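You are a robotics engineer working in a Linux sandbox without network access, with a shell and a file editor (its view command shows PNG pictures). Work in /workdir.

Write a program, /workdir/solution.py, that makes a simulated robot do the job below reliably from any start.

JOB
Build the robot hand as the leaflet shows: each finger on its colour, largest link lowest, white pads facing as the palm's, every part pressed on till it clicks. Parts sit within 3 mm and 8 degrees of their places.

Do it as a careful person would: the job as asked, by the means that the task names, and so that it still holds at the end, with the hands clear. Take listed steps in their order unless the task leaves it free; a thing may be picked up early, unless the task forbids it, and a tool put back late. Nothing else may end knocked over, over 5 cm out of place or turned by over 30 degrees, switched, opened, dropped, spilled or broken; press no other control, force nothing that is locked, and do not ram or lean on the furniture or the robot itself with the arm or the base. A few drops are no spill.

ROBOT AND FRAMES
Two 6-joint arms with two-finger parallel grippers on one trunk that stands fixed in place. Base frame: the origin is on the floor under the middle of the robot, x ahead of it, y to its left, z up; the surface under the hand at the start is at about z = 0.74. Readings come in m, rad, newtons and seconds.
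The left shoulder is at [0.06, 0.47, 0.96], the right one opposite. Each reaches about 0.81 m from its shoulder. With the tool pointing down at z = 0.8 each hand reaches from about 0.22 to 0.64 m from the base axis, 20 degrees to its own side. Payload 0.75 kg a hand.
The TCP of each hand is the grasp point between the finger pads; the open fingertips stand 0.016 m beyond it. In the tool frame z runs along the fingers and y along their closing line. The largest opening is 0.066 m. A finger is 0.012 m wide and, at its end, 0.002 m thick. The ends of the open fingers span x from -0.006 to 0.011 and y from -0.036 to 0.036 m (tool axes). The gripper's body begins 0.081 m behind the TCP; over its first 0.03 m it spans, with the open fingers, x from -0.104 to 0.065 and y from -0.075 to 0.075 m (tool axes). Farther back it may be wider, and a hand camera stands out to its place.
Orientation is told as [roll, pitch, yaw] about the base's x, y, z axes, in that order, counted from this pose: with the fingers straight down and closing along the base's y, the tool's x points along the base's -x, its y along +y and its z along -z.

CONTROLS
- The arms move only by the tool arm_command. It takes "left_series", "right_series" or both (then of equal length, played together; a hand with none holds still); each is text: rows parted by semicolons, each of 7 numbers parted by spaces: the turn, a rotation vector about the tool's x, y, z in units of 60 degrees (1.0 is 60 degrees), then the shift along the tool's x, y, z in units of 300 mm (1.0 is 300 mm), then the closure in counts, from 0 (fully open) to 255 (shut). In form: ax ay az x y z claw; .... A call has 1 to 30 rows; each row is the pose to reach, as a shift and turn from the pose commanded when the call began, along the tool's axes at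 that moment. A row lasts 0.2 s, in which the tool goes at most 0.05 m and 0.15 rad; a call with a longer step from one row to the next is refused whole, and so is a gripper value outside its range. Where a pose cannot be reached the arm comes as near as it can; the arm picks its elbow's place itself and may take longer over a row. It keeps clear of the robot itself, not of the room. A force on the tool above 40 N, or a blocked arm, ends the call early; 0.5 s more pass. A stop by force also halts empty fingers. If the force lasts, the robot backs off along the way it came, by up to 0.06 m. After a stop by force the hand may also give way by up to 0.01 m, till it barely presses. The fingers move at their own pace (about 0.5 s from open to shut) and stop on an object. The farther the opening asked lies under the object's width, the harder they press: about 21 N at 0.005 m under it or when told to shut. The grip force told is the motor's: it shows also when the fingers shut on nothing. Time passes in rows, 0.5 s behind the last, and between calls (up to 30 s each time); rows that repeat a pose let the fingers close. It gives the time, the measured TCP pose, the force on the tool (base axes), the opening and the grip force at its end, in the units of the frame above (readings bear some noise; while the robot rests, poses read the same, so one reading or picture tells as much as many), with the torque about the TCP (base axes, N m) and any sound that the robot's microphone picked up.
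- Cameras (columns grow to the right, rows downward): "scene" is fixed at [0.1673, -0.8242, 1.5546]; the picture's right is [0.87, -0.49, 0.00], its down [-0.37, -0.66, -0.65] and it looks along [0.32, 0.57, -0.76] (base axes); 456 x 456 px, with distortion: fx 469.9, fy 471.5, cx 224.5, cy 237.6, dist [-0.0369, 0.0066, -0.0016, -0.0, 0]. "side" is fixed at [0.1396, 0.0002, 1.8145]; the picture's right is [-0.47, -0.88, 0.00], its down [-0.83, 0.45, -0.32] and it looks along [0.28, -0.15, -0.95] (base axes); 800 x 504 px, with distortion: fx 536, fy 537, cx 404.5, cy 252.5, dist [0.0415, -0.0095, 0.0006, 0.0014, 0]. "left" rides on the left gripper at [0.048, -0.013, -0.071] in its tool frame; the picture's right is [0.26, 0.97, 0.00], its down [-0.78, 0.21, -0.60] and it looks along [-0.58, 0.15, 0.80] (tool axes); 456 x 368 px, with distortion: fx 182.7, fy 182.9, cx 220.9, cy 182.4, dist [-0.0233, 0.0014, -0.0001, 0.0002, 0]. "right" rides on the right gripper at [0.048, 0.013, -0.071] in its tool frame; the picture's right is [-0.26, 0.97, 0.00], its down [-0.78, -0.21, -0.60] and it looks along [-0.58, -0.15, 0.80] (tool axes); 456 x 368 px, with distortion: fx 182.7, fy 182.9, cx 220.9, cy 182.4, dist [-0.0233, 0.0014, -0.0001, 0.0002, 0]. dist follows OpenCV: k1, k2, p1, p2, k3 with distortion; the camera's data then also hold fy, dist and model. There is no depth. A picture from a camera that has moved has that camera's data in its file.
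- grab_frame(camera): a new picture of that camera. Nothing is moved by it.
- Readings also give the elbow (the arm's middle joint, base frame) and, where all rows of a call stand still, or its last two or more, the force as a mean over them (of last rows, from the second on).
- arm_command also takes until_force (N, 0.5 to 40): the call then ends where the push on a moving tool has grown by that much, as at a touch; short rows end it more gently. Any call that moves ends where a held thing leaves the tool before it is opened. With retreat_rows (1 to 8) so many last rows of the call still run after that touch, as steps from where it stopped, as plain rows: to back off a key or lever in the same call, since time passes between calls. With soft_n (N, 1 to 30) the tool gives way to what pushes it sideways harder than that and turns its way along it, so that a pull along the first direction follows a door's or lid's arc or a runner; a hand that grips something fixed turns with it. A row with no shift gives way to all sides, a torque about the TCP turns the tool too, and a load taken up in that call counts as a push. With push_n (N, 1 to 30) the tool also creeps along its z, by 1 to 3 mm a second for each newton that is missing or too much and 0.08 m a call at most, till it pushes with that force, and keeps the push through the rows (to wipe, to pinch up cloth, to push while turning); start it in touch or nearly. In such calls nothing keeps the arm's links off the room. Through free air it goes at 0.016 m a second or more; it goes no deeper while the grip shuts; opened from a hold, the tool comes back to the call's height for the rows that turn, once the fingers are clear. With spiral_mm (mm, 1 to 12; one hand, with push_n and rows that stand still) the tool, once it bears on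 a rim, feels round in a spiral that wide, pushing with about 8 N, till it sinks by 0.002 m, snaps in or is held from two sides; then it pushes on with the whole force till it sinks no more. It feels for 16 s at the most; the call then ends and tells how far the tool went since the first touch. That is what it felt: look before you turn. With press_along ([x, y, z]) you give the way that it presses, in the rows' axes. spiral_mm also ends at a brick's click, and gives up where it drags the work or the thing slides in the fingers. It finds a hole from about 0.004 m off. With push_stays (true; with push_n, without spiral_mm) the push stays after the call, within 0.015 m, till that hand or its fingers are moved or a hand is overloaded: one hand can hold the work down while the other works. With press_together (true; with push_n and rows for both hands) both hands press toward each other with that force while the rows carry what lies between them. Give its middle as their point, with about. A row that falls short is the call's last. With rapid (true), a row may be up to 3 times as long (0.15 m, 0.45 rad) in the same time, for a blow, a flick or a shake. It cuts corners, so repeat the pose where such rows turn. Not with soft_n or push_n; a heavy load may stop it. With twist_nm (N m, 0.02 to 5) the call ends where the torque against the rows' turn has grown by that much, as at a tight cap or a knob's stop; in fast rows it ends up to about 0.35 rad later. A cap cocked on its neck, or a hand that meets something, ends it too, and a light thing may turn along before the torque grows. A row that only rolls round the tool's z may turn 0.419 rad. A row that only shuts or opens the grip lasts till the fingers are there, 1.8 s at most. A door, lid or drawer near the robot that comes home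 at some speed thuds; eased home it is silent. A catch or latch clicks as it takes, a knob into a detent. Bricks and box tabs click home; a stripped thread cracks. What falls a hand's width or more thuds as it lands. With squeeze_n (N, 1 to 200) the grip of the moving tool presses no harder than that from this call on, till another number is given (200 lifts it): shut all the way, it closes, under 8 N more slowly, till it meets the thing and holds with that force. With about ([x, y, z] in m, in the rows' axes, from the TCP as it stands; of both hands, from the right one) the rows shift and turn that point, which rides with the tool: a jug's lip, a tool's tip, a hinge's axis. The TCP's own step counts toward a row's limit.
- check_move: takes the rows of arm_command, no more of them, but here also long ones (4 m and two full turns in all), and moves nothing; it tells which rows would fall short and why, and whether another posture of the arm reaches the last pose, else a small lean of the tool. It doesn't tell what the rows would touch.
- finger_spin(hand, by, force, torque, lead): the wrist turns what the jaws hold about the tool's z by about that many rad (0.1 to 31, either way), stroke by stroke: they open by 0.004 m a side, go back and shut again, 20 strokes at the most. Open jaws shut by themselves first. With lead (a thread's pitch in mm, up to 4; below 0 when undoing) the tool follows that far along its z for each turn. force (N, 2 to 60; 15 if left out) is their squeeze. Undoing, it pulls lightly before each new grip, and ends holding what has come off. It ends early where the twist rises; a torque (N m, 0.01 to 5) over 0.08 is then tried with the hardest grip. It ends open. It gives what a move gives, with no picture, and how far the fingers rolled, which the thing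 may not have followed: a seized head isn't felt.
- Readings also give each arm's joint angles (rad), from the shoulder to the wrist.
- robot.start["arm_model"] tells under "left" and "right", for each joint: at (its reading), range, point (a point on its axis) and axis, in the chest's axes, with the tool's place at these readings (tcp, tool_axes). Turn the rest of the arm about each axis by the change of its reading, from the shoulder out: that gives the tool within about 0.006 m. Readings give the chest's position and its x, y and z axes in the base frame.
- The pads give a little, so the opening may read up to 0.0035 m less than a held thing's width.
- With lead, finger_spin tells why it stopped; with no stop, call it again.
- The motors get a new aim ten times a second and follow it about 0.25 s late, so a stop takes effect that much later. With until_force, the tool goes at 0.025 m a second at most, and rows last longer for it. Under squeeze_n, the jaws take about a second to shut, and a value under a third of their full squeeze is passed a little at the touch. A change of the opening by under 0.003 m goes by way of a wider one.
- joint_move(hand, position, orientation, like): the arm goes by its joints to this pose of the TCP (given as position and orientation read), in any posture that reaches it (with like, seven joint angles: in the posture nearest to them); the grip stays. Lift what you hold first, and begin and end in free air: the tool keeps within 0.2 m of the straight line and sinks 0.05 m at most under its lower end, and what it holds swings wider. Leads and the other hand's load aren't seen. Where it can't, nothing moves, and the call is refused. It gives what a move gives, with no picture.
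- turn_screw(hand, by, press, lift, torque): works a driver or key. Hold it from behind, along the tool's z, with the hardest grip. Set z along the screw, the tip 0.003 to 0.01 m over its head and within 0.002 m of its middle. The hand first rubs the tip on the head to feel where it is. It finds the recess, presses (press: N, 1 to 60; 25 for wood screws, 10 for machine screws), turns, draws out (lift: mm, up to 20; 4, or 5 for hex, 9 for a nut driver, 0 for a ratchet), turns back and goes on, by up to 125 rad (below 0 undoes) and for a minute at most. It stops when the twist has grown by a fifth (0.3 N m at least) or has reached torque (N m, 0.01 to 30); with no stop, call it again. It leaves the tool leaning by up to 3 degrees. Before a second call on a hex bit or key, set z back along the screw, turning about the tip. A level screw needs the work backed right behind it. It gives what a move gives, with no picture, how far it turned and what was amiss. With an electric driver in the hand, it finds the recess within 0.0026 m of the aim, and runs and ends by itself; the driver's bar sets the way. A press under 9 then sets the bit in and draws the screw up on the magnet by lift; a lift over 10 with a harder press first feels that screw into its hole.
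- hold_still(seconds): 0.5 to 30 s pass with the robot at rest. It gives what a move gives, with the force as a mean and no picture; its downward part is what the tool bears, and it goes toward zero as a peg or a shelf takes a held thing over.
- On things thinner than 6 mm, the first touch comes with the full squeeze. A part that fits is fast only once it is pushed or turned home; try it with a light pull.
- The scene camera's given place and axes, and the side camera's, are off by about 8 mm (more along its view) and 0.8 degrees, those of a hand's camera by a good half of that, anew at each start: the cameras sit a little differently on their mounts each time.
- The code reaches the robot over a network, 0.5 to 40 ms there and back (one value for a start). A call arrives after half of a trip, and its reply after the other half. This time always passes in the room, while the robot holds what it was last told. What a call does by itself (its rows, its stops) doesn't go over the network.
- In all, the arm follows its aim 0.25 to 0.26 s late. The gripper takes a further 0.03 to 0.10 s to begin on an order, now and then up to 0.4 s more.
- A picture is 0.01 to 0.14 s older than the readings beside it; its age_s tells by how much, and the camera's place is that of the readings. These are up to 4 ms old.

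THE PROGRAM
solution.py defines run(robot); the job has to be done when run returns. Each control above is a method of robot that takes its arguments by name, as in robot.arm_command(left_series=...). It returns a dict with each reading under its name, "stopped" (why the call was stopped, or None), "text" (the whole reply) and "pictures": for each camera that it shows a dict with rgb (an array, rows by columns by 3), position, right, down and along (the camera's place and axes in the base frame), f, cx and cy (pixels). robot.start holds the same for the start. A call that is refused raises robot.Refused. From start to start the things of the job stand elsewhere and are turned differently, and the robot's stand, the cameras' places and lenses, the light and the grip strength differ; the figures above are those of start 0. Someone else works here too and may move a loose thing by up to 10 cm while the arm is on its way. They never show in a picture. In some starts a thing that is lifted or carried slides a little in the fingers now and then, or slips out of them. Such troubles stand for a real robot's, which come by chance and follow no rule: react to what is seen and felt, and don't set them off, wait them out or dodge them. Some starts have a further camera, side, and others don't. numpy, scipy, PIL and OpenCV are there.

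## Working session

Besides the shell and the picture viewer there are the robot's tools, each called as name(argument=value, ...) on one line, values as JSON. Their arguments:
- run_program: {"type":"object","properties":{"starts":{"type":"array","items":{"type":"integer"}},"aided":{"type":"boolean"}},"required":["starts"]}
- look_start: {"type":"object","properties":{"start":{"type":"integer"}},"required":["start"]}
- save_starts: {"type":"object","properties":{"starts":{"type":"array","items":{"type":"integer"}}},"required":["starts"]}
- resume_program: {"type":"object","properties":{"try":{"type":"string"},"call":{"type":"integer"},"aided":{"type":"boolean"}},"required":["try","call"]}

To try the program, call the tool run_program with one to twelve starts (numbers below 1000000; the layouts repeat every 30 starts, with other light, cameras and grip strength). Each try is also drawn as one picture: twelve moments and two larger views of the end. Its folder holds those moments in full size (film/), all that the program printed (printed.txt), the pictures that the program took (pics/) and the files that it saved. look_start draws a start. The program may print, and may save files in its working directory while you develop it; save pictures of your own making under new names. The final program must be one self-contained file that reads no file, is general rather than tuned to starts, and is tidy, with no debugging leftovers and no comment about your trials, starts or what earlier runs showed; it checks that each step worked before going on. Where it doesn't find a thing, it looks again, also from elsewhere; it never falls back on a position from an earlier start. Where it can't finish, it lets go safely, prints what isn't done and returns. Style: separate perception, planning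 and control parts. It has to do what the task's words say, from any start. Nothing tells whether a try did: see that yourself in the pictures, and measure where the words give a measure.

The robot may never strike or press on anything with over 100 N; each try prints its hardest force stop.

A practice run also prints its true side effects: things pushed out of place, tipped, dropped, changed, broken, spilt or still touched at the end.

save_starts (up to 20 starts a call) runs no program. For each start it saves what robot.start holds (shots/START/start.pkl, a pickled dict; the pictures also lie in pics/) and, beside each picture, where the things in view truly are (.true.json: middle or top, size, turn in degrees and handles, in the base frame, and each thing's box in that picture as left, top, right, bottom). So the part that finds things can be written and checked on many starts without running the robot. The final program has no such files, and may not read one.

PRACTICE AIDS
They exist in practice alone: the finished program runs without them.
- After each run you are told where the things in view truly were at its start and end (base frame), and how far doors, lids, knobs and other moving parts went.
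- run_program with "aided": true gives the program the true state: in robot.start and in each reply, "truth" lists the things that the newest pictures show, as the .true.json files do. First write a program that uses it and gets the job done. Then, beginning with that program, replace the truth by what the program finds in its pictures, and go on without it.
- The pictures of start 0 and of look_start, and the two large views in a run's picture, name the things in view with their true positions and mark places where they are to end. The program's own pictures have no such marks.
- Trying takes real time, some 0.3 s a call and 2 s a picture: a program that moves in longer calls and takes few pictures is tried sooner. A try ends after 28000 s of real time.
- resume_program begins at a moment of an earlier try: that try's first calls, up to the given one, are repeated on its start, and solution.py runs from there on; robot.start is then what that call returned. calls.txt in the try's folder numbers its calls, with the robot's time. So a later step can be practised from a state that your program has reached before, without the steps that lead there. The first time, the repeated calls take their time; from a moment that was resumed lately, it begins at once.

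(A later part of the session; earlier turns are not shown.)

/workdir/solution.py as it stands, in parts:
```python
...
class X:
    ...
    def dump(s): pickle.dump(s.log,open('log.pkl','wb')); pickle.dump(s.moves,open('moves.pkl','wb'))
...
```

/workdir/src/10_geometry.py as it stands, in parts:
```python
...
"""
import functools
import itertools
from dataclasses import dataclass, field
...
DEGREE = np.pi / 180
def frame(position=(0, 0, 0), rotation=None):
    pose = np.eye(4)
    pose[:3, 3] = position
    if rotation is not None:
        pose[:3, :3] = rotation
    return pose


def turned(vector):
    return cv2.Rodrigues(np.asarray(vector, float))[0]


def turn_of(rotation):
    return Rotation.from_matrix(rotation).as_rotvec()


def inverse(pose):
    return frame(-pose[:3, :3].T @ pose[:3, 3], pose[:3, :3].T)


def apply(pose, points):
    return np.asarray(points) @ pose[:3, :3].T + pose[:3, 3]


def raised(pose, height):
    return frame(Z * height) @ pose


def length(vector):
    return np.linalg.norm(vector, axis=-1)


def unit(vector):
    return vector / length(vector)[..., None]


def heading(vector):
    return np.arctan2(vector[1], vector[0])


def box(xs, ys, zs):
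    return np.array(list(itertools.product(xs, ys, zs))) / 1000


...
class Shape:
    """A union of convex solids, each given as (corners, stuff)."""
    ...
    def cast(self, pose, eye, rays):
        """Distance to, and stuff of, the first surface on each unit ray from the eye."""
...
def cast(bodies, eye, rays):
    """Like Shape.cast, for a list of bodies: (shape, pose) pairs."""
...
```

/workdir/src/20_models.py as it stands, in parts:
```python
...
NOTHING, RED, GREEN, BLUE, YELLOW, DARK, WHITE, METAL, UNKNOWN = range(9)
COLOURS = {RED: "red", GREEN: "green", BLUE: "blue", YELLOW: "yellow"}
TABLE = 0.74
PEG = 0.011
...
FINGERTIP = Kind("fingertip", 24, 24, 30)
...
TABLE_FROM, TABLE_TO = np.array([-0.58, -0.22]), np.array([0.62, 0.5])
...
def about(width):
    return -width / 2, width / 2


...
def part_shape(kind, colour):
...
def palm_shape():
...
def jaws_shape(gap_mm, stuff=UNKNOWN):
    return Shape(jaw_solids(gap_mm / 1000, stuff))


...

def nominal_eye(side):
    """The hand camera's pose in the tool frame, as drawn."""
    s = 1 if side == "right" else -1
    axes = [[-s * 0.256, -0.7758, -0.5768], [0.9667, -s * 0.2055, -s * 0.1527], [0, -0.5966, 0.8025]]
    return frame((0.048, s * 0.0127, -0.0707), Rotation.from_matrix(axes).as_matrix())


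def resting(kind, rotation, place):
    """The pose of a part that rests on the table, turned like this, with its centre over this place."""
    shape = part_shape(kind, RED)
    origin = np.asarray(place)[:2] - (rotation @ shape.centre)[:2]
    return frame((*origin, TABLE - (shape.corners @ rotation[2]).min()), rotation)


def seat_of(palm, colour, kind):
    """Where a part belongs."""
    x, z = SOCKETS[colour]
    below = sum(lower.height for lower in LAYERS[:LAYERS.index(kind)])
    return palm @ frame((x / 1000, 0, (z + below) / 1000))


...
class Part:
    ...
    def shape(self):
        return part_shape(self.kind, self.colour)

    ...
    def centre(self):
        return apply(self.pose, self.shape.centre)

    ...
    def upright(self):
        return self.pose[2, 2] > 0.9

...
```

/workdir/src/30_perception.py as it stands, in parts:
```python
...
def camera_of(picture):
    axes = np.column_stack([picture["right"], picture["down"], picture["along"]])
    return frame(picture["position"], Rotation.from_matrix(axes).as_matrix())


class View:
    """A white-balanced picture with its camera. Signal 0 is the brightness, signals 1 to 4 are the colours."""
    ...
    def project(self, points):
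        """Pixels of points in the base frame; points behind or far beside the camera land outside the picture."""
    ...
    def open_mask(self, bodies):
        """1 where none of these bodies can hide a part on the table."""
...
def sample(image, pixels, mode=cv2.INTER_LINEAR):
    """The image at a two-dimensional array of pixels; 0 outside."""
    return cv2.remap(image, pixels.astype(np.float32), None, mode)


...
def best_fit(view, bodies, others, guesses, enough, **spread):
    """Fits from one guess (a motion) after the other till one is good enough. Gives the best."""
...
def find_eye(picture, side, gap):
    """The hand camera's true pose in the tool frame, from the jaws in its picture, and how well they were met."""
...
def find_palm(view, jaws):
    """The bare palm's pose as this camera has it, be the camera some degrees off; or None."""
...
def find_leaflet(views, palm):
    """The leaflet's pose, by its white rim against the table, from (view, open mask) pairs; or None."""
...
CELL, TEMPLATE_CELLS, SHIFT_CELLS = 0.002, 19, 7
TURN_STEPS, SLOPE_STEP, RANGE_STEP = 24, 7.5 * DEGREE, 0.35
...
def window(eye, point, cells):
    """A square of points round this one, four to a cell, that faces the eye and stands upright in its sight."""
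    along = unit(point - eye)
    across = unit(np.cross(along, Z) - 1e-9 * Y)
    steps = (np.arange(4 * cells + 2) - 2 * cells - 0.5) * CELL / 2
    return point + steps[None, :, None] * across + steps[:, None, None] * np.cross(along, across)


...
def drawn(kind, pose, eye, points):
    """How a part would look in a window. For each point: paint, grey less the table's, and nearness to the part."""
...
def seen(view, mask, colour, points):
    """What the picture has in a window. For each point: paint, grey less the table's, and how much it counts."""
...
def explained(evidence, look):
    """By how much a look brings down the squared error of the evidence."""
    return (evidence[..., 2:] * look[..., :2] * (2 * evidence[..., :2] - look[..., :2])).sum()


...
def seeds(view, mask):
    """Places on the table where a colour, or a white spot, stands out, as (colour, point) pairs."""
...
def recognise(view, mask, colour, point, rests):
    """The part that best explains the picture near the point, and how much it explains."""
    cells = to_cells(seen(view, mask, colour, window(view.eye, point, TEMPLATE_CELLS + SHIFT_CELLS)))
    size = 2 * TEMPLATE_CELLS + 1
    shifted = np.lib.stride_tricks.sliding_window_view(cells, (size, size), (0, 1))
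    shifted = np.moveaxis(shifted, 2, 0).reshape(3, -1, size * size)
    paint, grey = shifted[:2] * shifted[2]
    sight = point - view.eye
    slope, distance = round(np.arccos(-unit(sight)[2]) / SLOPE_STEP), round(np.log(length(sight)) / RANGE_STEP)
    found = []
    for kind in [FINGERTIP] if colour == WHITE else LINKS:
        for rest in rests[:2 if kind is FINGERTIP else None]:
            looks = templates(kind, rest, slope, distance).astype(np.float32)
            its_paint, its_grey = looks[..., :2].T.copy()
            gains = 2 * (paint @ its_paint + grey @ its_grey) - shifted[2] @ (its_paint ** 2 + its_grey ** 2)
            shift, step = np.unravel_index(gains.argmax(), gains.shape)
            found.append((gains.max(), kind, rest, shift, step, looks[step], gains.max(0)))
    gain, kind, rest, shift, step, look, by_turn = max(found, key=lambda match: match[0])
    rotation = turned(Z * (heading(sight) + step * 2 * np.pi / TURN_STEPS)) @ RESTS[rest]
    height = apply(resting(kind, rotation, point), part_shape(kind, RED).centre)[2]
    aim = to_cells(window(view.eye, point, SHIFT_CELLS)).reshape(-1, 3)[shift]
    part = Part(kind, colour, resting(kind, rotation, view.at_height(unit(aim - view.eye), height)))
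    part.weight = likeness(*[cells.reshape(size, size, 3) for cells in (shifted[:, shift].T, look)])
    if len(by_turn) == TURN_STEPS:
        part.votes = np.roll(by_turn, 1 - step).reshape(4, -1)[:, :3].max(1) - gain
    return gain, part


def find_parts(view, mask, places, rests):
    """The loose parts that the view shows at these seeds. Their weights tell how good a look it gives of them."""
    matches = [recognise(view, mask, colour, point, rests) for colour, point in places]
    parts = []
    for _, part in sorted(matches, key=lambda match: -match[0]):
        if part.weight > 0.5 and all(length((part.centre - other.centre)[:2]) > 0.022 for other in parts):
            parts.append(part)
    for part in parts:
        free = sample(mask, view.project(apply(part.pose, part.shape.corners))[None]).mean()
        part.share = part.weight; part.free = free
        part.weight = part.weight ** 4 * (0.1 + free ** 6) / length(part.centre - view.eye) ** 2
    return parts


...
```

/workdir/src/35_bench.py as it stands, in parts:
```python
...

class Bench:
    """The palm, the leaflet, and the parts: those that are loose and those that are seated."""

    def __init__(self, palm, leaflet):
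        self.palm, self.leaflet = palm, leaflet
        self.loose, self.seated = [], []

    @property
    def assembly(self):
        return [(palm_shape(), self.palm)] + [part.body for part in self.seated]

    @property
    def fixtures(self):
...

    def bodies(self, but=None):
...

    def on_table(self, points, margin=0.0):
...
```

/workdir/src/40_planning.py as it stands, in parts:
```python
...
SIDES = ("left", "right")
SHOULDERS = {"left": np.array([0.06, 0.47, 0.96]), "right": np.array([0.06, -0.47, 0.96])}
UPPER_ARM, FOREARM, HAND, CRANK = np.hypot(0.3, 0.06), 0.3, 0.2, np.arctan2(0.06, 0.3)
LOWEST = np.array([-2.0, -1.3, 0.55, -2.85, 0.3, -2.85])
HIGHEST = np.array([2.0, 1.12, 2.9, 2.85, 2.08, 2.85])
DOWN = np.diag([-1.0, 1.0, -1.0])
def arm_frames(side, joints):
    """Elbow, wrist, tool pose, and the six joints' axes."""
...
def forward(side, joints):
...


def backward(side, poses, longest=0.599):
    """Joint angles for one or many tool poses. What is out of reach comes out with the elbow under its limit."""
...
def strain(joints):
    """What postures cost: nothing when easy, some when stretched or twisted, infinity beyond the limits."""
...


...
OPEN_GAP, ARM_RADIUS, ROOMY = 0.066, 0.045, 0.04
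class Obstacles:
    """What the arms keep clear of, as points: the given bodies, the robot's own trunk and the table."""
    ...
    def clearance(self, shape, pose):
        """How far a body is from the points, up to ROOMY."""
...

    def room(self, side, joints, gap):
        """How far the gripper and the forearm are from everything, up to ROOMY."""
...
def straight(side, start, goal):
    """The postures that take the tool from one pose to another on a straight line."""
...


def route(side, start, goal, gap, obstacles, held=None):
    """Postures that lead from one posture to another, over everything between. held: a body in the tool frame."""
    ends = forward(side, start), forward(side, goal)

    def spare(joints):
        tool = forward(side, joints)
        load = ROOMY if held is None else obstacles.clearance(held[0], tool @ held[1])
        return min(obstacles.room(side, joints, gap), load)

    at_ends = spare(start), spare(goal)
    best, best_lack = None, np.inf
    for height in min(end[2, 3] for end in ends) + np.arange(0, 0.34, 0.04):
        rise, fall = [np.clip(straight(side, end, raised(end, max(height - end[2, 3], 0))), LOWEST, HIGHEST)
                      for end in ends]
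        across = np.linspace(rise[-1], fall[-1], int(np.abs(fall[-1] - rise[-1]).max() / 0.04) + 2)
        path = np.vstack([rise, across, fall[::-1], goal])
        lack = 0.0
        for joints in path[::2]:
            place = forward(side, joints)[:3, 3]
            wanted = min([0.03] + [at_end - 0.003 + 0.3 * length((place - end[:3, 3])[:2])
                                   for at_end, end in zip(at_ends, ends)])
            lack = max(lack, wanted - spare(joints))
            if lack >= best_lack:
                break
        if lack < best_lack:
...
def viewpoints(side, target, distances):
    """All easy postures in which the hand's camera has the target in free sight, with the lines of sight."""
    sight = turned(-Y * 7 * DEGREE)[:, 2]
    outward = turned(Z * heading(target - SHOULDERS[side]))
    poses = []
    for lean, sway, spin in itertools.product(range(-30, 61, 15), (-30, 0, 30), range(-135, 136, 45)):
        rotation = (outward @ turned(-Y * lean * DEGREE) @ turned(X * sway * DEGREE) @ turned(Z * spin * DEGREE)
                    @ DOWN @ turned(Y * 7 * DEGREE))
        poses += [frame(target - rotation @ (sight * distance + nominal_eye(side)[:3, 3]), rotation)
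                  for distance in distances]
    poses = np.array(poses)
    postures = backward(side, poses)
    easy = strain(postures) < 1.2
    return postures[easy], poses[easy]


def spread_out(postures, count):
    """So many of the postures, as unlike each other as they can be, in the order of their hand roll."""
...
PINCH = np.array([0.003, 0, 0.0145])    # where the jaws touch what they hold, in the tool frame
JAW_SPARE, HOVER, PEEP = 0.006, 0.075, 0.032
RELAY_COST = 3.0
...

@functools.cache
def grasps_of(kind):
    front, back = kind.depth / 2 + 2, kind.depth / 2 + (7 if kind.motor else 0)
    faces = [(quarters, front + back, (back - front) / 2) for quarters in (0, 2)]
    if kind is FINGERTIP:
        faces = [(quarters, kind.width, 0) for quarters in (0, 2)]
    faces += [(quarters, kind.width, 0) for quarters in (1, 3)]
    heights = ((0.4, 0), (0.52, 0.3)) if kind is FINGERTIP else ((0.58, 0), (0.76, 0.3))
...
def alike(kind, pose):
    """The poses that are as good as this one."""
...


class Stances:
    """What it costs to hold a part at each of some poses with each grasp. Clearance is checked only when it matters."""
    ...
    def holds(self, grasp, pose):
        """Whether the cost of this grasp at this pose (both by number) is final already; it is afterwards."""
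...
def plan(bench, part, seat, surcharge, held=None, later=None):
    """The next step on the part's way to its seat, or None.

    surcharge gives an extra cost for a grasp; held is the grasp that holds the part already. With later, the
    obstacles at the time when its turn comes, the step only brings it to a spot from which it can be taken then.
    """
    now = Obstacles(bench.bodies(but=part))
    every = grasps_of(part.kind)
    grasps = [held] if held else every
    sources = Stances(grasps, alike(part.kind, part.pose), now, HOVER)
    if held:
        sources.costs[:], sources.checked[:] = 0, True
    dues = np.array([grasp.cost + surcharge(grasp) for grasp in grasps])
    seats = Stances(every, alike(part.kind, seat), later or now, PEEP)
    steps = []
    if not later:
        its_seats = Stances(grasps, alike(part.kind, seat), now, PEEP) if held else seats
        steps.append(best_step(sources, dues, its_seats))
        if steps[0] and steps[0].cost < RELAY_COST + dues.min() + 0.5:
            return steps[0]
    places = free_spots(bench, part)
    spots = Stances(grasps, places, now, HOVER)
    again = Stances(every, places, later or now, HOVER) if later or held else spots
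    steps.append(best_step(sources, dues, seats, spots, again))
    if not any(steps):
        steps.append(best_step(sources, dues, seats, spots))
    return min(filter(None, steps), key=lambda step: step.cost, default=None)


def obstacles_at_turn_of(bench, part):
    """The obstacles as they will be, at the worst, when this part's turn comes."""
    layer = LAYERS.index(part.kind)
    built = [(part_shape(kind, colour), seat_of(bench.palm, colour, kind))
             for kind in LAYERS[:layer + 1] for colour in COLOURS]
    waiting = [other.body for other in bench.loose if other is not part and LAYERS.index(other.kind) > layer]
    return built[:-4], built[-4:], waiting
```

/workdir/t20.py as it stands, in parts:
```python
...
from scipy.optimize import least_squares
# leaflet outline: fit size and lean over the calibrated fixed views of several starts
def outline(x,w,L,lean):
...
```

```bash
cd /workdir; python - <<'E'
p='src/30_perception.py'; s=open(p).read()
s=s.replace("    if len(by_turn) == TURN_STEPS:\n","    if kind is not FINGERTIP and rest == 0:\n")
a=s.index("def find_parts(")
s=s[:a]+'''def free_share(view, mask, part):
    return sample(mask, view.project(apply(part.pose, part.shape.corners))[None]).mean()


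def find_parts(view, mask, places, lying_within):
    """The loose parts that the view shows at these seeds. Their weights tell how good a look it gives of them."""
    matches = [recognise(view, mask, colour, point, range(5 if length(point - view.eye) < lying_within else 1))
               for colour, point in places]
    parts = []
    for _, part in sorted(matches, key=lambda match: -match[0]):
        if part.weight > 0.68 and all(length((part.centre - other.centre)[:2]) > 0.022 for other in parts):
            parts.append(part)
    for part in parts:
        part.weight = part.weight ** 4 * (0.1 + free_share(view, mask, part) ** 6) / length(part.centre - view.eye) ** 2
        part.votes *= min(part.weight / 20, 1)
    return parts


def quarter_turned(pose, quarters):
    return pose @ frame(rotation=turned(Z * quarters * np.pi / 2))


def examine(view, mask, part, others, turns, guesses=(np.eye(4),), **spread):
    """Fits a part from near by in each of these quarter turns, and takes the one that all looks so far speak for.

    Gives the share of its edges that are met.
    """
    points = window(view.eye, part.centre, TEMPLATE_CELLS)
    evidence = seen(view, mask, part.colour, points)
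    fits, gains = {}, np.full(4, -np.inf)
    for quarters in turns:
        pose = quarter_turned(part.pose, quarters)
        motion, share = best_fit(view, [(part.shape, pose)], others, guesses, 0.7, **spread)
        fits[quarters] = motion @ pose, share
        gains[quarters] = explained(evidence, drawn(part.kind, motion @ pose, view.eye, points)) / 4
    note("examine", str(part), part.votes, gains - gains.max(), [round(f[1], 2) for f in fits.values()])
    part.votes = part.votes + np.maximum(gains - gains.max(), -20) * (len(turns) > 1)
    best = max(turns, key=lambda quarters: part.votes[quarters])
    part.pose, part.votes = fits[best][0], np.roll(part.votes - part.votes[best], -best)
    return fits[best][1]


'''
open(p,'w').write(s)

p='src/35_bench.py'; s=open(p).read()
s=s.replace('''        self.loose, self.seated = [], []
''','''        self.loose, self.seated = [], []
        self.tumbled = False
        cells = np.mgrid[TABLE_FROM[0] + 0.06:TABLE_TO[0] - 0.05:0.05, TABLE_FROM[1] + 0.03:0.3:0.05, 0.02:1]
        self.cells = apply(palm, cells.reshape(3, -1).T)
        self.sighted = np.zeros(len(self.cells), bool)
''')
s+='''
    def candidates(self, kind, colour):
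        """The loose parts that could go on this seat, the best seen first."""
        parts = [part for part in self.loose if part.kind is kind and part.colour in (colour, WHITE)]
        return sorted(parts, key=lambda part: -part.weight)[:len(self.open_seats(kind)) if kind is FINGERTIP else 1]

    def open_seats(self, kind):
        """The colours of the fingers that still lack this kind of part, in the order in which they are built."""
        taken = [seat_of(self.palm, colour, kind) for colour in (YELLOW, BLUE, GREEN, RED)]
        return [colour for colour, seat in zip((YELLOW, BLUE, GREEN, RED), taken)
                if all(length((part.pose - seat)[:3, 3]) > 0.015 for part in self.seated)]

    def complete(self, weight):
        """Whether every part that is still needed has been seen at least this well."""
        return all(sum(part.weight > weight for part in self.candidates(kind, colour))
                   >= (len(self.open_seats(kind)) if kind is FINGERTIP else 1)
                   for kind in LAYERS for colour in self.open_seats(kind))

    def observe(self, view, hand):
        """Brings the loose parts up to date with a view; hand is the bodies at the camera. Gives the open mask."""
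        mask = view.open_mask(hand + self.fixtures)
        places = [(colour, point) for colour, point in seeds(view, mask) if self.on_table(point)]
        found = find_parts(view, mask, places, 0.36 if self.tumbled else 0.2)
        for known in list(self.loose):
            sight = known.centre - view.eye
            in_front = cast([part.body for part in found], view.eye, unit(sight)[None])[0][0] < length(sight) - 0.03
            if (length(sight) < 0.33 and free_share(view, mask, known) > 0.95 and not in_front
                    and all(length((part.centre - known.centre)[:2]) > 0.025 for part in found)):
                note("gone", str(known), known.centre, known.weight)
                self.loose.remove(known)
        for part in found:
            self.merge(part, 0.018 + 0.03 * length(part.centre - view.eye))
        self.sighted |= (sample(mask, view.project(self.cells)[None])[0] > 0.9) & (length(self.cells - view.eye) < 0.42)
        return mask

    def merge(self, part, reach):
        def apart(other):
            return length((part.centre - other.centre)[:2]) - 0.01 * (str(other) == str(part))

        known = min(self.loose, key=apart, default=None)
        if known is None or apart(known) > reach:
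            self.loose.append(part)
            return
        better = part.weight > min(0.8 * known.weight, 12)
        if str(known) == str(part) and known.upright and part.upright:
            turn = heading(part.pose[:3, 0] @ known.pose[:3, :3]) / (np.pi / 2)
            if abs(turn - round(turn)) < 0.28 and apart(known) < 0.008:
                votes = known.votes + np.roll(part.votes, round(turn))
                pose = quarter_turned(part.pose, -round(turn)) if better else known.pose
                best = votes.argmax()
                part.pose, part.votes = quarter_turned(pose, best), np.roll(votes - votes[best], -best)
                part.weight, better = part.weight if better else known.weight, True
        if better:
            vars(known).update(vars(part))


'''
open(p,'w').write(s)

p='src/20_models.py'; s=open(p).read()
s=s.replace('''def nominal_eye(side):''','''@functools.cache
def unseen_shape():
    """The room in which things may stand, as long as the bench has not been seen; in the base frame."""
    return Shape([(box((140, 480), about(1600), (860, 870)), UNKNOWN), (box((480, 900), about(1600), (860, 1010)), UNKNOWN)])


def nominal_eye(side):''')
open(p,'w').write(s)

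p='src/40_planning.py'; s=open(p).read()
s=s.replace("[2.0, 1.12,","[2.0, 1.15,").replace("JAW_SPARE, HOVER, PEEP = 0.006, 0.075, 0.032","JAW_SPARE, HOVER, PEEP = 0.006, 0.075, 0.036")
a=s.index("def obstacles_at_turn_of")
s=s[:a]+'''def obstacles_at_turn_of(bench, part):
    """The obstacles as they will be, at the worst, when this part's turn comes."""
    layer = LAYERS.index(part.kind)
    built = [(part_shape(kind, colour), seat_of(bench.palm, colour, kind)) for kind in LAYERS[:layer + 1]
             for colour in bench.open_seats(kind) if (kind, colour) != (part.kind, part.colour)]
    waiting = [other.body for other in bench.loose if other is not part and LAYERS.index(other.kind) > layer]
    return Obstacles(bench.fixtures + built + waiting)


def taking_cost(part, obstacles):
    """What the easiest way to take the part costs."""
    grasps = grasps_of(part.kind)
    sources = Stances(grasps, alike(part.kind, part.pose), obstacles, HOVER)
    while True:
        costs = sources.costs + [[grasp.cost] for grasp in grasps]
        best = np.unravel_index(costs.argmin(), costs.shape)
        if not np.isfinite(costs[best]) or sources.holds(*best):
            return costs[best]


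'''
s=s.replace('''    seats = Stances(every, alike(part.kind, seat), later or now, PEEP)
''','''    seats = Stances(every, alike(part.kind, seat), Obstacles(bench.fixtures), PEEP)
''').replace("its_seats = Stances(grasps, alike(part.kind, seat), now, PEEP)","its_seats = Stances(grasps, seats.poses, seats.obstacles, PEEP)")
open(p,'w').write(s)
E
cat > src/50_control.py <<'E'
# ======================================================================================================================
# Control
# ======================================================================================================================

STIFFNESS = np.array([60.0, 300.0, 200.0, 60.0, 130.0, 60.0])      # of the joints, in N m per rad
FAST, SLOW, GENTLE = 0.046, 0.02, 0.006                             # metres per row


class Mishap(Exception):
    """A move was cut short, or did not get where it should."""


def play(joints):
    """How far each joint trails its command, by friction; the shoulder's grows with the arm's reach."""
    reach = UPPER_ARM * np.sin(joints[1] + CRANK) + FOREARM * np.sin(joints[1] + joints[2])
    return np.array([0.002, 0.002 + 0.02 * reach, 0.0035, 0.002, 0.002, 0.002])


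class Arm:
    """One arm. Its postures and poses are the true ones: the readings with the joints' zero errors put right."""

    def __init__(self, robot, side):
        self.robot, self.side = robot, side
        self.errors, self.eye = np.zeros(6), nominal_eye(side)
        self.sag, self.trend = np.zeros(6), np.zeros(6)
        self.opening = OPEN_GAP
        self.part, self.held = None, None       # what it holds, and that part's pose in the tool frame
        self.take(robot.start)
        self.command = self.reading

    def take(self, reply):
        self.reply, self.gap = reply, reply[f"{self.side}_finger_gap"]
        rotation = Rotation.from_euler("xyz", reply[f"{self.side}_orientation"]).as_matrix() @ DOWN
        self.reading = backward(self.side, frame(reply[f"{self.side}_position"], rotation), UPPER_ARM + FOREARM - 1e-5)

    @property
    def joints(self):
        return self.reading + self.errors

    @property
    def tool(self):
        return forward(self.side, self.joints)

    @property
    def jaws(self):
        return jaws_shape(round(self.gap * 1000, 1)), self.tool

    @property
    def bodies(self):
        return [self.jaws] + ([(self.part.shape, self.tool @ self.held)] if self.part else [])

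    def picture(self):
        picture = self.robot.grab_frame(camera=self.side)["pictures"][self.side]
        self.reading = backward(self.side, camera_of(picture) @ inverse(nominal_eye(self.side)), UPPER_ARM + FOREARM - 1e-5)
        note_picture(self, picture)
        return picture

    def view(self):
        picture = self.picture()
        return View(picture, self.tool @ self.eye)

    def synchronise(self):
        """Gives the arm an absolute command, a little over where it is, for the relative rows to start from."""
        pose = raised(forward(self.side, self.reading), 0.01)
        orientation = Rotation.from_matrix(pose[:3, :3] @ DOWN).as_euler("xyz")
        self.take(self.robot.joint_move(hand=self.side, position=pose[:3, 3].tolist(), orientation=orientation.tolist()))
        self.command = backward(self.side, pose, UPPER_ARM + FOREARM - 1e-5)

    def send(self, commands, pace, rest=1):
        """Plays joint commands as rows of even length, at the present opening. Gives whether a click was heard."""
        commands = np.vstack([self.command, commands])
        poses = np.array([forward(self.side, command) for command in commands])
        turns = [length(turn_of(b[:3, :3] @ a[:3, :3].T)) for a, b in zip(poses, poses[1:])]
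        steps = np.maximum(length(np.diff(poses[:, :3, 3], axis=0)) / pace, np.array(turns) / min(5 * pace, 0.135))
        along = np.concatenate([[0], np.cumsum(steps + 1e-9)])
        marks = np.linspace(0, along[-1], int(along[-1]) + 2)[1:]
        rows = np.column_stack([np.interp(np.append(marks, [along[-1]] * rest), along, joint) for joint in commands.T])
        claw, click = round(255 * (1 - self.opening / OPEN_GAP)), False
        for chunk in np.array_split(rows, (len(rows) + 29) // 30):
            shifts = [inverse(forward(self.side, self.command)) @ forward(self.side, row) for row in chunk]
            series = ";".join(" ".join(f"{x:.6f}" for x in (*turn_of(shift[:3, :3]) / (60 * DEGREE), *shift[:3, 3] / 0.3))
                              + f" {claw}" for shift in shifts)
            self.take(self.robot.arm_command(**{f"{self.side}_series": series}))
            self.command = chunk[-1]
            note_move(self, len(chunk))
            click |= "snap" in self.reply["text"] or "click" in self.reply["text"]
            if self.reply["stopped"]:
                self.command, self.trend = self.reading, np.zeros(6)
                if not click:
                    raise Mishap(self.reply["stopped"])
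        return click

    def follow(self, path, pace=FAST, free=True):
        """Goes through the postures, leading each joint by its play. A move through free air also teaches the sag."""
        commands, last = [], self.joints
        for joints in path:
            moves = np.abs(joints - last) > 0.0008
            self.trend, last = np.where(moves, np.sign(joints - last), self.trend), np.where(moves, joints, last)
            commands.append(joints - self.errors + self.sag + self.trend * play(joints))
        click = self.send(commands, pace)
        note_goal(self, path[-1], free)
        if free:
            self.sag = self.sag + np.clip(path[-1] - self.joints, -0.02, 0.02)
        return click

    def move(self, pose, pace=SLOW, free=True):
        return self.follow(straight(self.side, self.tool, pose), pace, free)

    def miss(self, pose, point=PINCH):
        return apply(self.tool, point) - apply(pose, point)

    def settle(self, pose, within, point=PINCH):
        """Moves to the pose and corrects till this point of the tool frame is that near to it, sideways."""
        for _ in range(5):
            self.move(pose)
            miss = self.miss(pose, point)
            if length(miss[:2]) < within and abs(miss[2]) < 0.002:
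                return
        if length(miss) > 0.005:
            raise Mishap("the arm does not get to its pose")

    def press(self, pose, force):
        """Commands the pose, and beyond it what makes the soft joints push straight down with this force."""
        joints = backward(self.side, pose)
        elbow, wrist, tool, axes = arm_frames(self.side, joints)
        levers = apply(tool, PINCH) - np.array([SHOULDERS[self.side]] * 2 + [elbow] + [wrist] * 3)
        give = (axes * np.cross(levers, -force * Z)).sum(1) / STIFFNESS
        self.trend = np.clip(give / play(joints), -1, 1)
        return self.send([joints - self.errors + self.sag + give + self.trend * play(joints)], GENTLE)

    def set_jaws(self, opening):
        self.opening = min(opening, OPEN_GAP)
        self.send([self.command], SLOW, rest=1)


E
cat > src/60_job.py <<'E'
# ======================================================================================================================
# The job
# ======================================================================================================================

PARKED = {side: backward(side, frame((0.33, y, 1.06), DOWN)) for side, y in zip(SIDES, (0.5, -0.5))}
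STEPS_PER_LAYER = 30


class Impasse(Exception):
    """The job cannot be finished."""


class Job:
    def __init__(self, robot):
        self.arms = {side: Arm(robot, side) for side in SIDES}
        self.bench = None
        self.sightings = []
        self.setbacks = collections.Counter()
        self.last_place = None

    # ---- Getting about -----------------------------------------------------------------------------------------------

    def obstacles(self):
        return Obstacles(self.bench.bodies() if self.bench else [(unseen_shape(), np.eye(4))])

    def travel(self, arm, posture):
        load = (arm.part.shape, arm.held) if arm.part else None
        arm.follow(route(arm.side, arm.joints, posture, max(arm.gap, arm.opening), self.obstacles(), load))

    def is_parked(self, arm):
        return np.abs(arm.joints - PARKED[arm.side]).max() < 0.2

    def park(self, arm):
        if not self.is_parked(arm):
            self.travel(arm, PARKED[arm.side])

    def go(self, arm, posture):
        """Takes the arm to a posture, with the other arm out of its way."""
        for other in self.arms.values():
            if other is not arm:
                self.park(other)
        self.travel(arm, posture)

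    # ---- Looking -----------------------------------------------------------------------------------------------------

    def clear_viewpoints(self, side, target, distances):
        postures, poses = viewpoints(side, target, distances)
        obstacles = self.obstacles()
        sights = apply(poses[..., :3, :], 0) if False else poses[:, :3, :3] @ nominal_eye(side)[:3, 3] + poses[:, :3, 3]
        for posture, eye in zip(postures, sights):
            yield posture, eye, functools.partial(obstacles.room, side, posture, OPEN_GAP)

    def look_at(self, target, distances, slope=25 * DEGREE, bearing=None):
        """Brings a camera to see the target, at about this slope from the upright. Gives the arm, or None."""
        options = []
        for arm in self.arms.values():
            postures, eyes = viewpoints(arm.side, target, distances)
            sights = unit(eyes - target)
            costs = (strain(postures) + 0.3 * np.abs(postures - arm.joints).max(1) + 0.3 * self.is_parked(arm)
                     + 2 * np.abs(np.arccos(sights[:, 2]) - slope) + 3 * length(eyes - target))
            if bearing is not None:
                costs -= 4 * np.abs(sights @ bearing)
            options += zip(costs, itertools.repeat(arm), postures, eyes)
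        obstacles, screens = self.obstacles(), self.bench.fixtures if self.bench else []
        for _, arm, posture, eye in sorted(options, key=lambda option: option[0])[:150]:
            hidden = cast(screens, eye, unit(target - eye)[None])[0][0] < length(target - eye) - 0.03
            if not hidden and obstacles.room(arm.side, posture, OPEN_GAP) > 0.025:
                arm.opening = OPEN_GAP
                self.go(arm, posture)
                return arm
        return None

    def observe(self, arm):
        view = arm.view()
        return view, self.bench.observe(view, arm.bodies)

    def survey(self):
        """Finds the cameras' mounts, the palm, the joints' zero errors, the leaflet and the parts."""
        shots = []

        def shoot(arm):
            picture = arm.picture()
            shots.append((arm, arm.reading, picture))
            eye, share = find_eye(picture, arm.side, arm.gap) if mounts[arm] < 0.97 else (None, 0)
            if share > mounts[arm]:
                arm.eye, mounts[arm] = eye, share
            palm = find_palm(View(picture, arm.tool @ arm.eye), arm.jaws)
            if palm is not None:
                self.sightings.append((arm.side, arm.reading, inverse(arm.tool @ arm.eye) @ palm))
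            return palm

        mounts, palm = collections.Counter(), None
        for arm in self.arms.values():
            arm.synchronise()
        for y, x in itertools.product((-0.05, 0.15, -0.25, 0.35, -0.45), (0.42, 0.32)):
            arm = self.look_at(np.array([x, y, TABLE + 0.06]), (0.3, 0.38))
            palm = shoot(arm) if arm else None
            if palm is not None:
                break
        else:
            raise Impasse("the palm is not to be seen")
        for arm in sorted(self.arms.values(), key=self.is_parked):
            postures, _ = viewpoints(arm.side, apply(palm, palm_shape().centre), (0.24, 0.32))
            obstacles = self.obstacles()
            postures = postures[[obstacles.room(arm.side, posture, OPEN_GAP) > 0.025 for posture in postures]]
            for posture in spread_out(postures, 7):
                self.go(arm, posture)
                shoot(arm)
        self.sightings = [(side, joints, self.arms[side].eye @ seen) for side, joints, seen in self.sightings]
        palm = self.calibrate()
        views = []
        for arm, reading, picture in shots:
            tool = forward(arm.side, reading + arm.errors)
            views.append((View(picture, tool @ arm.eye), [(jaws_shape(66), tool)]))
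        leaflet = find_leaflet([(view, view.open_mask(hand + [(palm_shape(), palm)])) for view, hand in views], palm)
        self.bench = Bench(palm, leaflet)
        for view, hand in views:
            self.bench.observe(view, hand)
        self.search(lambda: self.bench.complete(3), palm[:3, 3])
        note_bench(self, "survey")

    def calibrate(self):
        errors, palm = calibrate(self.sightings)
        for side, arm in self.arms.items():
            arm.errors = errors[side]
        note("calibrated", len(self.sightings), np.degrees(errors["left"]), np.degrees(errors["right"]), palm[:3, 3] * 1000)
        return palm

    def search(self, found, near):
        """Looks at the places on the table that have not been sighted, the nearest first, till found() holds."""
        bench = self.bench
        while not found() and not bench.sighted.all():
            cell = np.where(bench.sighted, np.inf, length(bench.cells - near)).argmin()
            bench.sighted[cell] = True
            covered = min(shape.clearance(apply(inverse(pose), bench.cells[[cell]]))[0] for shape, pose in bench.fixtures)
            arm = self.look_at(bench.cells[cell], (0.26, 0.34)) if covered > 0.02 else None
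            if arm:
                self.observe(arm)
        return found()

    # ---- Handling a part ---------------------------------------------------------------------------------------------

    def plan(self, part, colour, later=None, keep=None, held=None):
        def surcharge(grasp):
            return self.setbacks[grasp] + 0.2 * self.is_parked(self.arms[grasp.side]) - 0.6 * (grasp is keep)

        return plan(self.bench, part, seat_of(self.bench.palm, colour, part.kind), surcharge, held, later)

    def approach(self, part, colour, step, later):
        """Hovers over the part and plans anew from what the camera shows, till the plan holds. Gives it, or None."""
        name = str(part)
        for _ in range(4):
            arm = self.arms[step.grasp.side]
            arm.opening = OPEN_GAP
            self.go(arm, backward(arm.side, raised(step.source @ step.grasp.tool, HOVER)))
            part.weight *= 0.3
            view, mask = self.observe(arm)
            if part not in self.bench.loose or str(part) != name:
                return None
            turns = range(4) if part.upright and part.kind is not FINGERTIP else [0]
            share = examine(view, mask, part, [arm.jaws] + self.bench.bodies(but=part), turns,
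                            shift=(0.004, 0.004, 0.002), turn=(0.005, 0.005, 0.12), reach=4)
            if share < 0.25:
                self.setbacks[step.grasp] += 1
            step = self.plan(part, colour, later, keep=step.grasp)
            if step is None:
                return None
            off = inverse(arm.tool) @ raised(step.source @ step.grasp.tool, HOVER)
            if share >= 0.25 and step.grasp.side == arm.side and length(off[:3, 3]) < 0.025 and length(turn_of(off[:3, :3])) < 0.3:
                return step
        return None

    def pick(self, part, step):
        arm, grip = self.arms[step.grasp.side], step.source @ step.grasp.tool
        note_step(self, part, step)
        top = apply(part.pose, part.shape.corners)[:, 2].max() - apply(grip, PINCH)[2]
        arm.opening = step.grasp.gap
        arm.settle(raised(grip, max(top - 0.006, 0.015)), 0.002)
        arm.move(grip, free=False)
        if length(arm.miss(grip)) > 0.003:
            arm.move(grip, free=False)
        if arm.miss(grip)[2] > 0.006:
            raise Mishap("the jaws came down on something")
        arm.set_jaws(0)
        if not -0.0035 < arm.gap - step.grasp.width < 0.002:
            raise Mishap("the jaws did not meet the part's width")
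        self.bench.loose.remove(part)
        arm.part, arm.held = part, inverse(arm.tool) @ step.source
        arm.held[1, 3] = inverse(step.grasp.tool)[1, 3]
        arm.move(raised(grip, HOVER))

    def look_in_hand(self, arm, view):
        """Finds how the part sits in the jaws now."""
        part, tool = arm.part, arm.tool
        part.pose = tool @ arm.held
        guesses = [frame(0.005 * way) for way in (0 * Z, -Z, tool[:3, 0], -tool[:3, 0])]
        share = examine(view, view.open_mask([arm.jaws]), part, [arm.jaws], [0], guesses, reach=6, axes=tool[:3, :3],
                        shift=(0.003, 0.0007, 0.003), turn=(0.02, 0.04, 0.02), pivot=apply(tool, PINCH))
        note("in hand", 1000 * (inverse(tool) @ part.pose - arm.held)[:3, 3], np.degrees(turn_of((inverse(tool) @ part.pose)[:3, :3] @ arm.held[:3, :3].T)))
        arm.held = inverse(tool) @ part.pose
        return share

    def let_go(self, arm, opening, height):
        part = arm.part
        arm.press(arm.tool, 0)
        part.pose, arm.part = arm.tool @ arm.held, None
        arm.set_jaws(opening)
        arm.move(raised(part.pose @ inverse(arm.held), height))

    def put_down(self, arm, step):
        part = arm.part
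        self.go(arm, backward(arm.side, raised(step.target @ inverse(arm.held), HOVER)))
        view, _ = self.observe(arm)
        self.look_in_hand(arm, view)
        goal = step.target @ inverse(arm.held)
        arm.move(raised(goal, 0.01))
        arm.move(raised(goal, -0.003), GENTLE, free=False)
        self.bench.loose.append(part)
        self.let_go(arm, step.grasp.gap, HOVER)
        part.pose = resting(part.kind, step.target[:3, :3], part.centre)

    def seat(self, arm, step):
        part, bench = arm.part, self.bench
        for attempt in range(4):
            self.go(arm, backward(arm.side, raised(step.target @ inverse(arm.held), PEEP)))
            view = arm.view()
            self.look_in_hand(arm, view)
            guesses = [frame(0.007 * way) for way in (0 * Z, X, -X, Y, -Y)]
            offset, share = best_fit(view, bench.assembly, arm.bodies, guesses, 0.65, shift=0.005, turn=0.012, reach=9,
                                     pivot=step.target[:3, 3])
            note("assembly", share, 1000 * (offset @ step.target - step.target)[:3, 3], np.degrees(turn_of(offset[:3, :3])))
            goal, foot = offset @ step.target @ inverse(arm.held), arm.held[:3, 3]
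            arm.settle(raised(goal, PEG + 0.004), 0.0007, foot)
            note_state(arm, "above", goal, foot)
            click = arm.move(raised(goal, 0.004), GENTLE, free=False)
            note_state(arm, "on peg", goal, foot)
            if arm.miss(goal, foot)[2] < 0.0075:
                for force in (8, 16, 24, 32):
                    if not click:
                        click = arm.press(raised(arm.tool, -max(arm.miss(goal, foot)[2], 0)), force)
                        note_state(arm, f"press {force} {click}", goal, foot)
            if click:
                self.let_go(arm, step.grasp.gap, PEEP)
                part.pose = step.target
                bench.seated.append(part)
                return
            arm.move(raised(goal, PEEP))
        raise Mishap("the part does not click on")

    def carry(self, part, colour, step, later=None):
        """Takes the part one step further."""
        self.last_place = part.centre
        step = self.approach(part, colour, step, later)
        if step:
            try:
                self.pick(part, step)
                (self.seat if step.final else self.put_down)(self.arms[step.grasp.side], step)
            except Mishap as mishap:
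                note("MISHAP", mishap)
                self.setbacks[step.grasp] += 1
                self.recover(self.arms[step.grasp.side], step)

    def recover(self, arm, step):
        """After a mishap: frees the arm, and stands the part that it may still hold back where it was."""
        part = arm.part
        if part and arm.gap < step.grasp.width - 0.008:
            self.last_place, self.bench.tumbled, arm.part = arm.tool[:3, 3], True, None
        elif not part:
            arm.set_jaws(step.grasp.gap)
        arm.move(raised(arm.tool, 0.05), free=False)
        arm.synchronise()
        if arm.part:
            self.put_down(arm, dataclasses.replace(step, target=step.source))

    # ---- The order of work -------------------------------------------------------------------------------------------

    def make_room(self):
        """Moves away the parts that the growing fingers would put out of reach."""
        bench = self.bench
        for part in sorted(bench.loose, key=lambda part: -part.weight):
            colours = [colour for colour in bench.open_seats(part.kind) if part in bench.candidates(part.kind, colour)]
            if colours and length(part.centre - bench.palm[:3, 3]) < 0.3:
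                later = obstacles_at_turn_of(bench, part)
                if taking_cost(part, later) > taking_cost(part, Obstacles(bench.bodies(but=part))) + 2:
                    step = self.plan(part, colours[0], later)
                    if step:
                        self.carry(part, colours[0], step, later)

    def advance(self, kind):
        """Does the next thing for this layer."""
        bench = self.bench
        for colour in bench.open_seats(kind):
            if not bench.candidates(kind, colour):
                bench.sighted[:] = False
                self.search(lambda: bench.candidates(kind, colour), self.last_place)
            steps = [(self.plan(part, colour), part) for part in bench.candidates(kind, colour)]
            steps = [(step, part) for step, part in steps if step]
            if steps:
                step, part = min(steps, key=lambda pair: pair[0].cost)
                return self.carry(part, colour, step)
        raise Impasse(f"no {kind.name} that is still needed can be found and reached")

    def build(self):
        self.survey()
        for kind in LAYERS:
            self.make_room()
            for _ in range(STEPS_PER_LAYER):
                if self.bench.open_seats(kind):
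                    self.advance(kind)
            if self.bench.open_seats(kind):
                raise Impasse(f"not every {kind.name} would go on")
            note_bench(self, kind.name)

    def finish(self):
        for arm in self.arms.values():
            self.park(arm)


def run(robot):
    job = Job(robot)
    try:
        job.build()
        print("The hand is built.")
    except Impasse as impasse:
        print(f"Not done: {impasse}.")
    job.finish()
E
python - <<'E'
p='/workdir/src/60_job.py'; s=open(p).read()
a=s.index("    def clear_viewpoints"); b=s.index("    def look_at")
s=s[:a]+s[b:]
open(p,'w').write(s)
p='/workdir/src/40_planning.py'; s=open(p).read()
s=s.replace("    return postures[easy], poses[easy]","    return postures[easy], (poses @ nominal_eye(side))[easy, :3, 3]").replace("has the target in free sight, with the lines of sight.","has the target in free sight, with the camera's places.")
open(p,'w').write(s)
p='/workdir/src/10_geometry.py'; s=open(p).read()
s=s.replace("import functools\n","import collections\nimport dataclasses\nimport functools\n")
open(p,'w').write(s)
E
cat > src/90_debug.py <<'E'


# ---- development logging ----
import pickle, time, traceback
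np.set_printoptions(linewidth=220, suppress=True, precision=1)
_LOG = open('log.txt', 'w', buffering=1); _DATA = open('data.pkl', 'wb'); _T0 = time.time(); _S = dict(t=0, n=0, pic=0, truth={})
def note(*a):
    print('%4.0f %5.1f c%d p%d' % (time.time() - _T0, _S['t'], _S['n'], _S['pic']), *[('%.2f' % x if isinstance(x, float) else x) for x in a], file=_LOG)
def _dump(*a): pickle.dump(a, _DATA); _DATA.flush()
def note_picture(arm, picture):
    job = _S['job']; b = job.bench; _S['pic'] += 1
    pic = dict(picture); pic['rgb'] = cv2.imencode('.png', picture['rgb'])[1]
    pp = lambda L: [(p.kind.name, p.colour, p.pose, p.weight, p.votes) for p in L]
    _dump('pic', _S['pic'], arm.side, pic, arm.reading, arm.errors, arm.eye, arm.gap, arm.part and (arm.part.kind.name, arm.part.colour, arm.held),
          b and (b.palm, b.leaflet, pp(b.loose), pp(b.seated)), _S['last'].get('truth'))
def note_move(arm, n):
    r = arm.reply
    extra = [l for l in r['text'].split('\n') if l.strip() and not l.startswith(('left_', 'right_', 'chest', 'time_s', 'left joints', 'right joints'))]
    if extra: note('  reply', extra)
    _dump('move', _S['n'], arm.side, arm.command, arm.reading, arm.trend, arm.sag, r[arm.side + '_ft_force'], r[arm.side + '_wrist_torque'], arm.gap, n, extra)
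def note_goal(arm, q, free):
    _dump('goal', _S['n'], arm.side, q - arm.errors, arm.reading, free)
def note_state(arm, tag, goal, foot):
    note('  ', tag, 1000 * arm.miss(goal, foot), np.degrees(turn_of(arm.tool[:3, :3] @ goal[:3, :3].T)), 'F', np.array(arm.reply[arm.side + '_ft_force']))
def note_step(job, part, step):
    g = step.grasp; R = g.tool[:3, :3] @ DOWN
    note('STEP', str(part), g.side, 'final' if step.final else 'relay', 'cost %.1f' % step.cost, 'face %.0f tilt %.0f h %.0f' % (np.degrees(heading(R[:, 1])) - 90, np.degrees(np.arctan2(-R[2, 0], R[2, 2])), 1000 * apply(g.tool, PINCH)[2]), 1000 * part.centre, 'upright' if part.upright else 'LYING', part.votes)
def note_bench(job, tag):
    b = job.bench
    note('BENCH', tag, 'leaflet', None if b.leaflet is None else (1000 * b.leaflet[:2, 3], round(np.degrees(heading(b.leaflet[:3, 0])))), '; '.join('%s %s w%.0f' % (p, (1000 * p.centre[:2]).round(), p.weight) for p in b.loose))
class _Spy:
    def __init__(s, robot): s._r = robot
    def __getattr__(s, k):
        v = getattr(s._r, k)
        if k in ('start', 'Refused'): return v
        def f(**kw):
            r = v(**kw); _S['n'] += 1; _S['t'] = r.get('time_s', _S['t']); _S['last'] = r
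            return r
        return f
_run, _init = run, Job.__init__
def _init2(self, robot): _S['job'] = self; _init(self, robot)
Job.__init__ = _init2
def run(robot):
    try: _run(_Spy(robot))
    except Exception: note(traceback.format_exc()); print(traceback.format_exc()[-600:])
    note('END cpu %.0f' % time.process_time())
E
cat > lib.py <<'E'
import glob,os,pickle
def note(*a): pass
note_picture=note_move=note_goal=note_state=note_step=note_bench=note
for _f in sorted(glob.glob('/workdir/src/[0-8]*.py')): exec(compile(open(_f).read(),_f,'exec'))
KN={k.name:k for k in LAYERS}; NAMES={v:k for k,v in COLOURS.items()}
def records(run):
    f=open(glob.glob(f'/workdir/runs/{run}*/data.pkl')[0],'rb'); out=[]
    while True:
        try: out.append(pickle.load(f))
        except Exception: return out
E
cat > build.py <<'E'
import glob,sys,re
final=len(sys.argv)>1
text=''
for f in sorted(glob.glob('/workdir/src/[0-8]*.py')): text+=open(f).read().rstrip('\n')+'\n\n\n'
text=text.rstrip('\n')+'\n'
if final:
    text=''.join(l for l in text.splitlines(True) if not re.match(r'\s*note(_\w+)?\(',l))
else: text+=open('/workdir/src/90_debug.py').read()
open('/workdir/solution.py','w').write(text); print(len(text.splitlines()),'lines')
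E
python build.py; python -m pyflakes solution.py 2>&1 | head; grep -n "comfortable" src/*
```

```text
1679 lines
python3.13: No module named pyflakes
```

run_program(starts=[0], aided=true)

```text
start 0: the program ran to its end; ended at 36 s after 16 calls; force stops 0; side effects: none; picture: runs/010_start0/film.png
truly, at the start (base frame, m): red knuckle middle [0.316, -0.108, 0.768], turned 91.0 degrees; red long link middle [0.409, -0.369, 0.763], turned -165.0 degrees; red short link middle [0.322, -0.478, 0.758], turned -147.0 degrees; fingertip middle [0.375, 0.035, 0.755], turned -175.0 degrees; green knuckle middle [0.507, 0.212, 0.768], turned 69.0 degrees; green long link middle [0.268, -0.248, 0.763], turned -65.0 degrees; green short link middle [0.555, 0.082, 0.758], turned -100.0 degrees; fingertip middle [0.336, -0.565, 0.755], turned -128.0 degrees; blue knuckle middle [0.492, -0.323, 0.768], turned 162.0 degrees; blue long link middle [0.573, -0.105, 0.763], turned -73.0 degrees; blue short link middle [0.365, 0.08, 0.758], turned -134.0 degrees; fingertip middle [0.25, -0.129, 0.755], turned 157.0 degrees; yellow knuckle middle [0.452, 0.055, 0.768], turned -32.0 degrees; yellow long link middle [0.502, -0.517, 0.763], turned 13.0 degrees; yellow short link middle [0.26, -0.078, 0.758], turned 88.0 degrees; fingertip middle [0.546, -0.014, 0.755], turned -15.0 degrees
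truly, at the end (base frame, m): red knuckle middle [0.316, -0.108, 0.768], turned 91.0 degrees; red long link middle [0.409, -0.369, 0.763], turned -165.0 degrees; red short link middle [0.322, -0.478, 0.758], turned -147.0 degrees; fingertip middle [0.375, 0.035, 0.755], turned -175.0 degrees; green knuckle middle [0.507, 0.212, 0.768], turned 69.0 degrees; green long link middle [0.268, -0.248, 0.763], turned -65.0 degrees; green short link middle [0.555, 0.082, 0.758], turned -100.0 degrees; fingertip middle [0.336, -0.565, 0.755], turned -128.0 degrees; blue knuckle middle [0.492, -0.323, 0.768], turned 162.0 degrees; blue long link middle [0.573, -0.105, 0.763], turned -73.0 degrees; blue short link middle [0.365, 0.08, 0.758], turned -134.0 degrees; fingertip middle [0.25, -0.129, 0.755], turned 157.0 degrees; yellow knuckle middle [0.452, 0.055, 0.768], turned -32.0 degrees; yellow long link middle [0.502, -0.517, 0.763], turned 13.0 degrees; yellow short link middle [0.26, -0.078, 0.758], turned 88.0 degrees; fingertip middle [0.546, -0.014, 0.755], turned -15.0 degrees
ow
    click = self.send(commands, pace)
  File "solution.py", line 1262, in send
    self.take(self.robot.arm_command(**{f"{self.side}_series": series}))
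              ~~~~~~~~~~~~~~~~~~~~~~^^^^^^^^^^^^^^^^^^^^^^^^^^^^^^^^^^^
  File "solution.py", line 1670, in f
    r = v(**kw); _S['n'] += 1; _S['t'] = r.get('time_s', _S['t']); _S['last'] = r
           ~~~~~~~~~~~~^^
Refused: row 19 steps farther than a row can; nothing moved
```

```bash
cd /workdir; cat runs/010_start0/log.txt | cut -c1-200 | head -20; python - <<'E'
p='src/40_planning.py'; s=open(p).read()
s=s.replace('''        rise, fall = [np.clip(straight(side, end, raised(end, max(height - end[2, 3], 0))), LOWEST, HIGHEST)
                      for end in ends]
        across = np.linspace(rise[-1], fall[-1], int(np.abs(fall[-1] - rise[-1]).max() / 0.04) + 2)
        path = np.vstack([rise, across, fall[::-1], goal])
''','''        path = densified(np.vstack([rise(side, start, height), rise(side, goal, height)[::-1]]), 0.04)
''')
s=s.replace('''def route(side,''','''def densified(path, step):
    """The same path, with no joint turning by more than the step from one posture to the next."""
    legs = [np.linspace(a, b, int(np.abs(b - a).max() / step) + 2)[1:] for a, b in zip(path, path[1:])]
    return np.vstack([path[0]] + legs)


def rise(side, joints, height):
    """Postures that take the tool straight up to a height; where the wrist can't keep it level, the wrist stays."""
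    tool, path = forward(side, joints), [joints]
    for posture in straight(side, tool, raised(tool, max(height - tool[2, 3], 0))):
        if posture[4] < LOWEST[4] or np.abs(posture - path[-1])[3:].max() > 0.15:
            posture[3:] = path[-1][3:]
        path.append(np.clip(posture, np.minimum(LOWEST, joints), np.maximum(HIGHEST, joints)))
    return np.array(path)


def route(side,''')
open(p,'w').write(s)
p='src/50_control.py'; s=open(p).read()
s=s.replace("commands = np.vstack([self.command, commands])","commands = densified(np.vstack([self.command, commands]), 0.05)")
open(p,'w').write(s)
E
python build.py
```

```text
  42  35.0 c15 p6 Traceback (most recent call last):
  File "solution.py", line 1677, in run
    try: _run(_Spy(robot))
         ~~~~^^^^^^^^^^^^^
  File "solution.py", line 1629, in run
    job.build()
    ~~~~~~~~~^^
  File "solution.py", line 1611, in build
    self.survey()
    ~~~~~~~~~~~^^
  File "solution.py", line 1414, in survey
    self.go(arm, posture)
    ~~~~~~~^^^^^^^^^^^^^^
  File "solution.py", line 1356, in go
    self.travel(arm, posture)
    ~~~~~~~~~~~^^^^^^^^^^^^^^
  File "solution.py", line 1342, in travel
    arm.follow(route(arm.side, arm.joints, posture, max(arm.gap, arm.opening), self.obstacles(), load))
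    ~~~~~~~~~~^^^^^^^^^^^^^^^^^^^^^^^^^^^^^^^^^^^^^^^^^^^^^^^^^^^^^^^^^^^^^^^^^^^^^^^^^^^^^^^^^^^^^^^^^
  File "solution.py", line 1279, in follow
1692 lines
```

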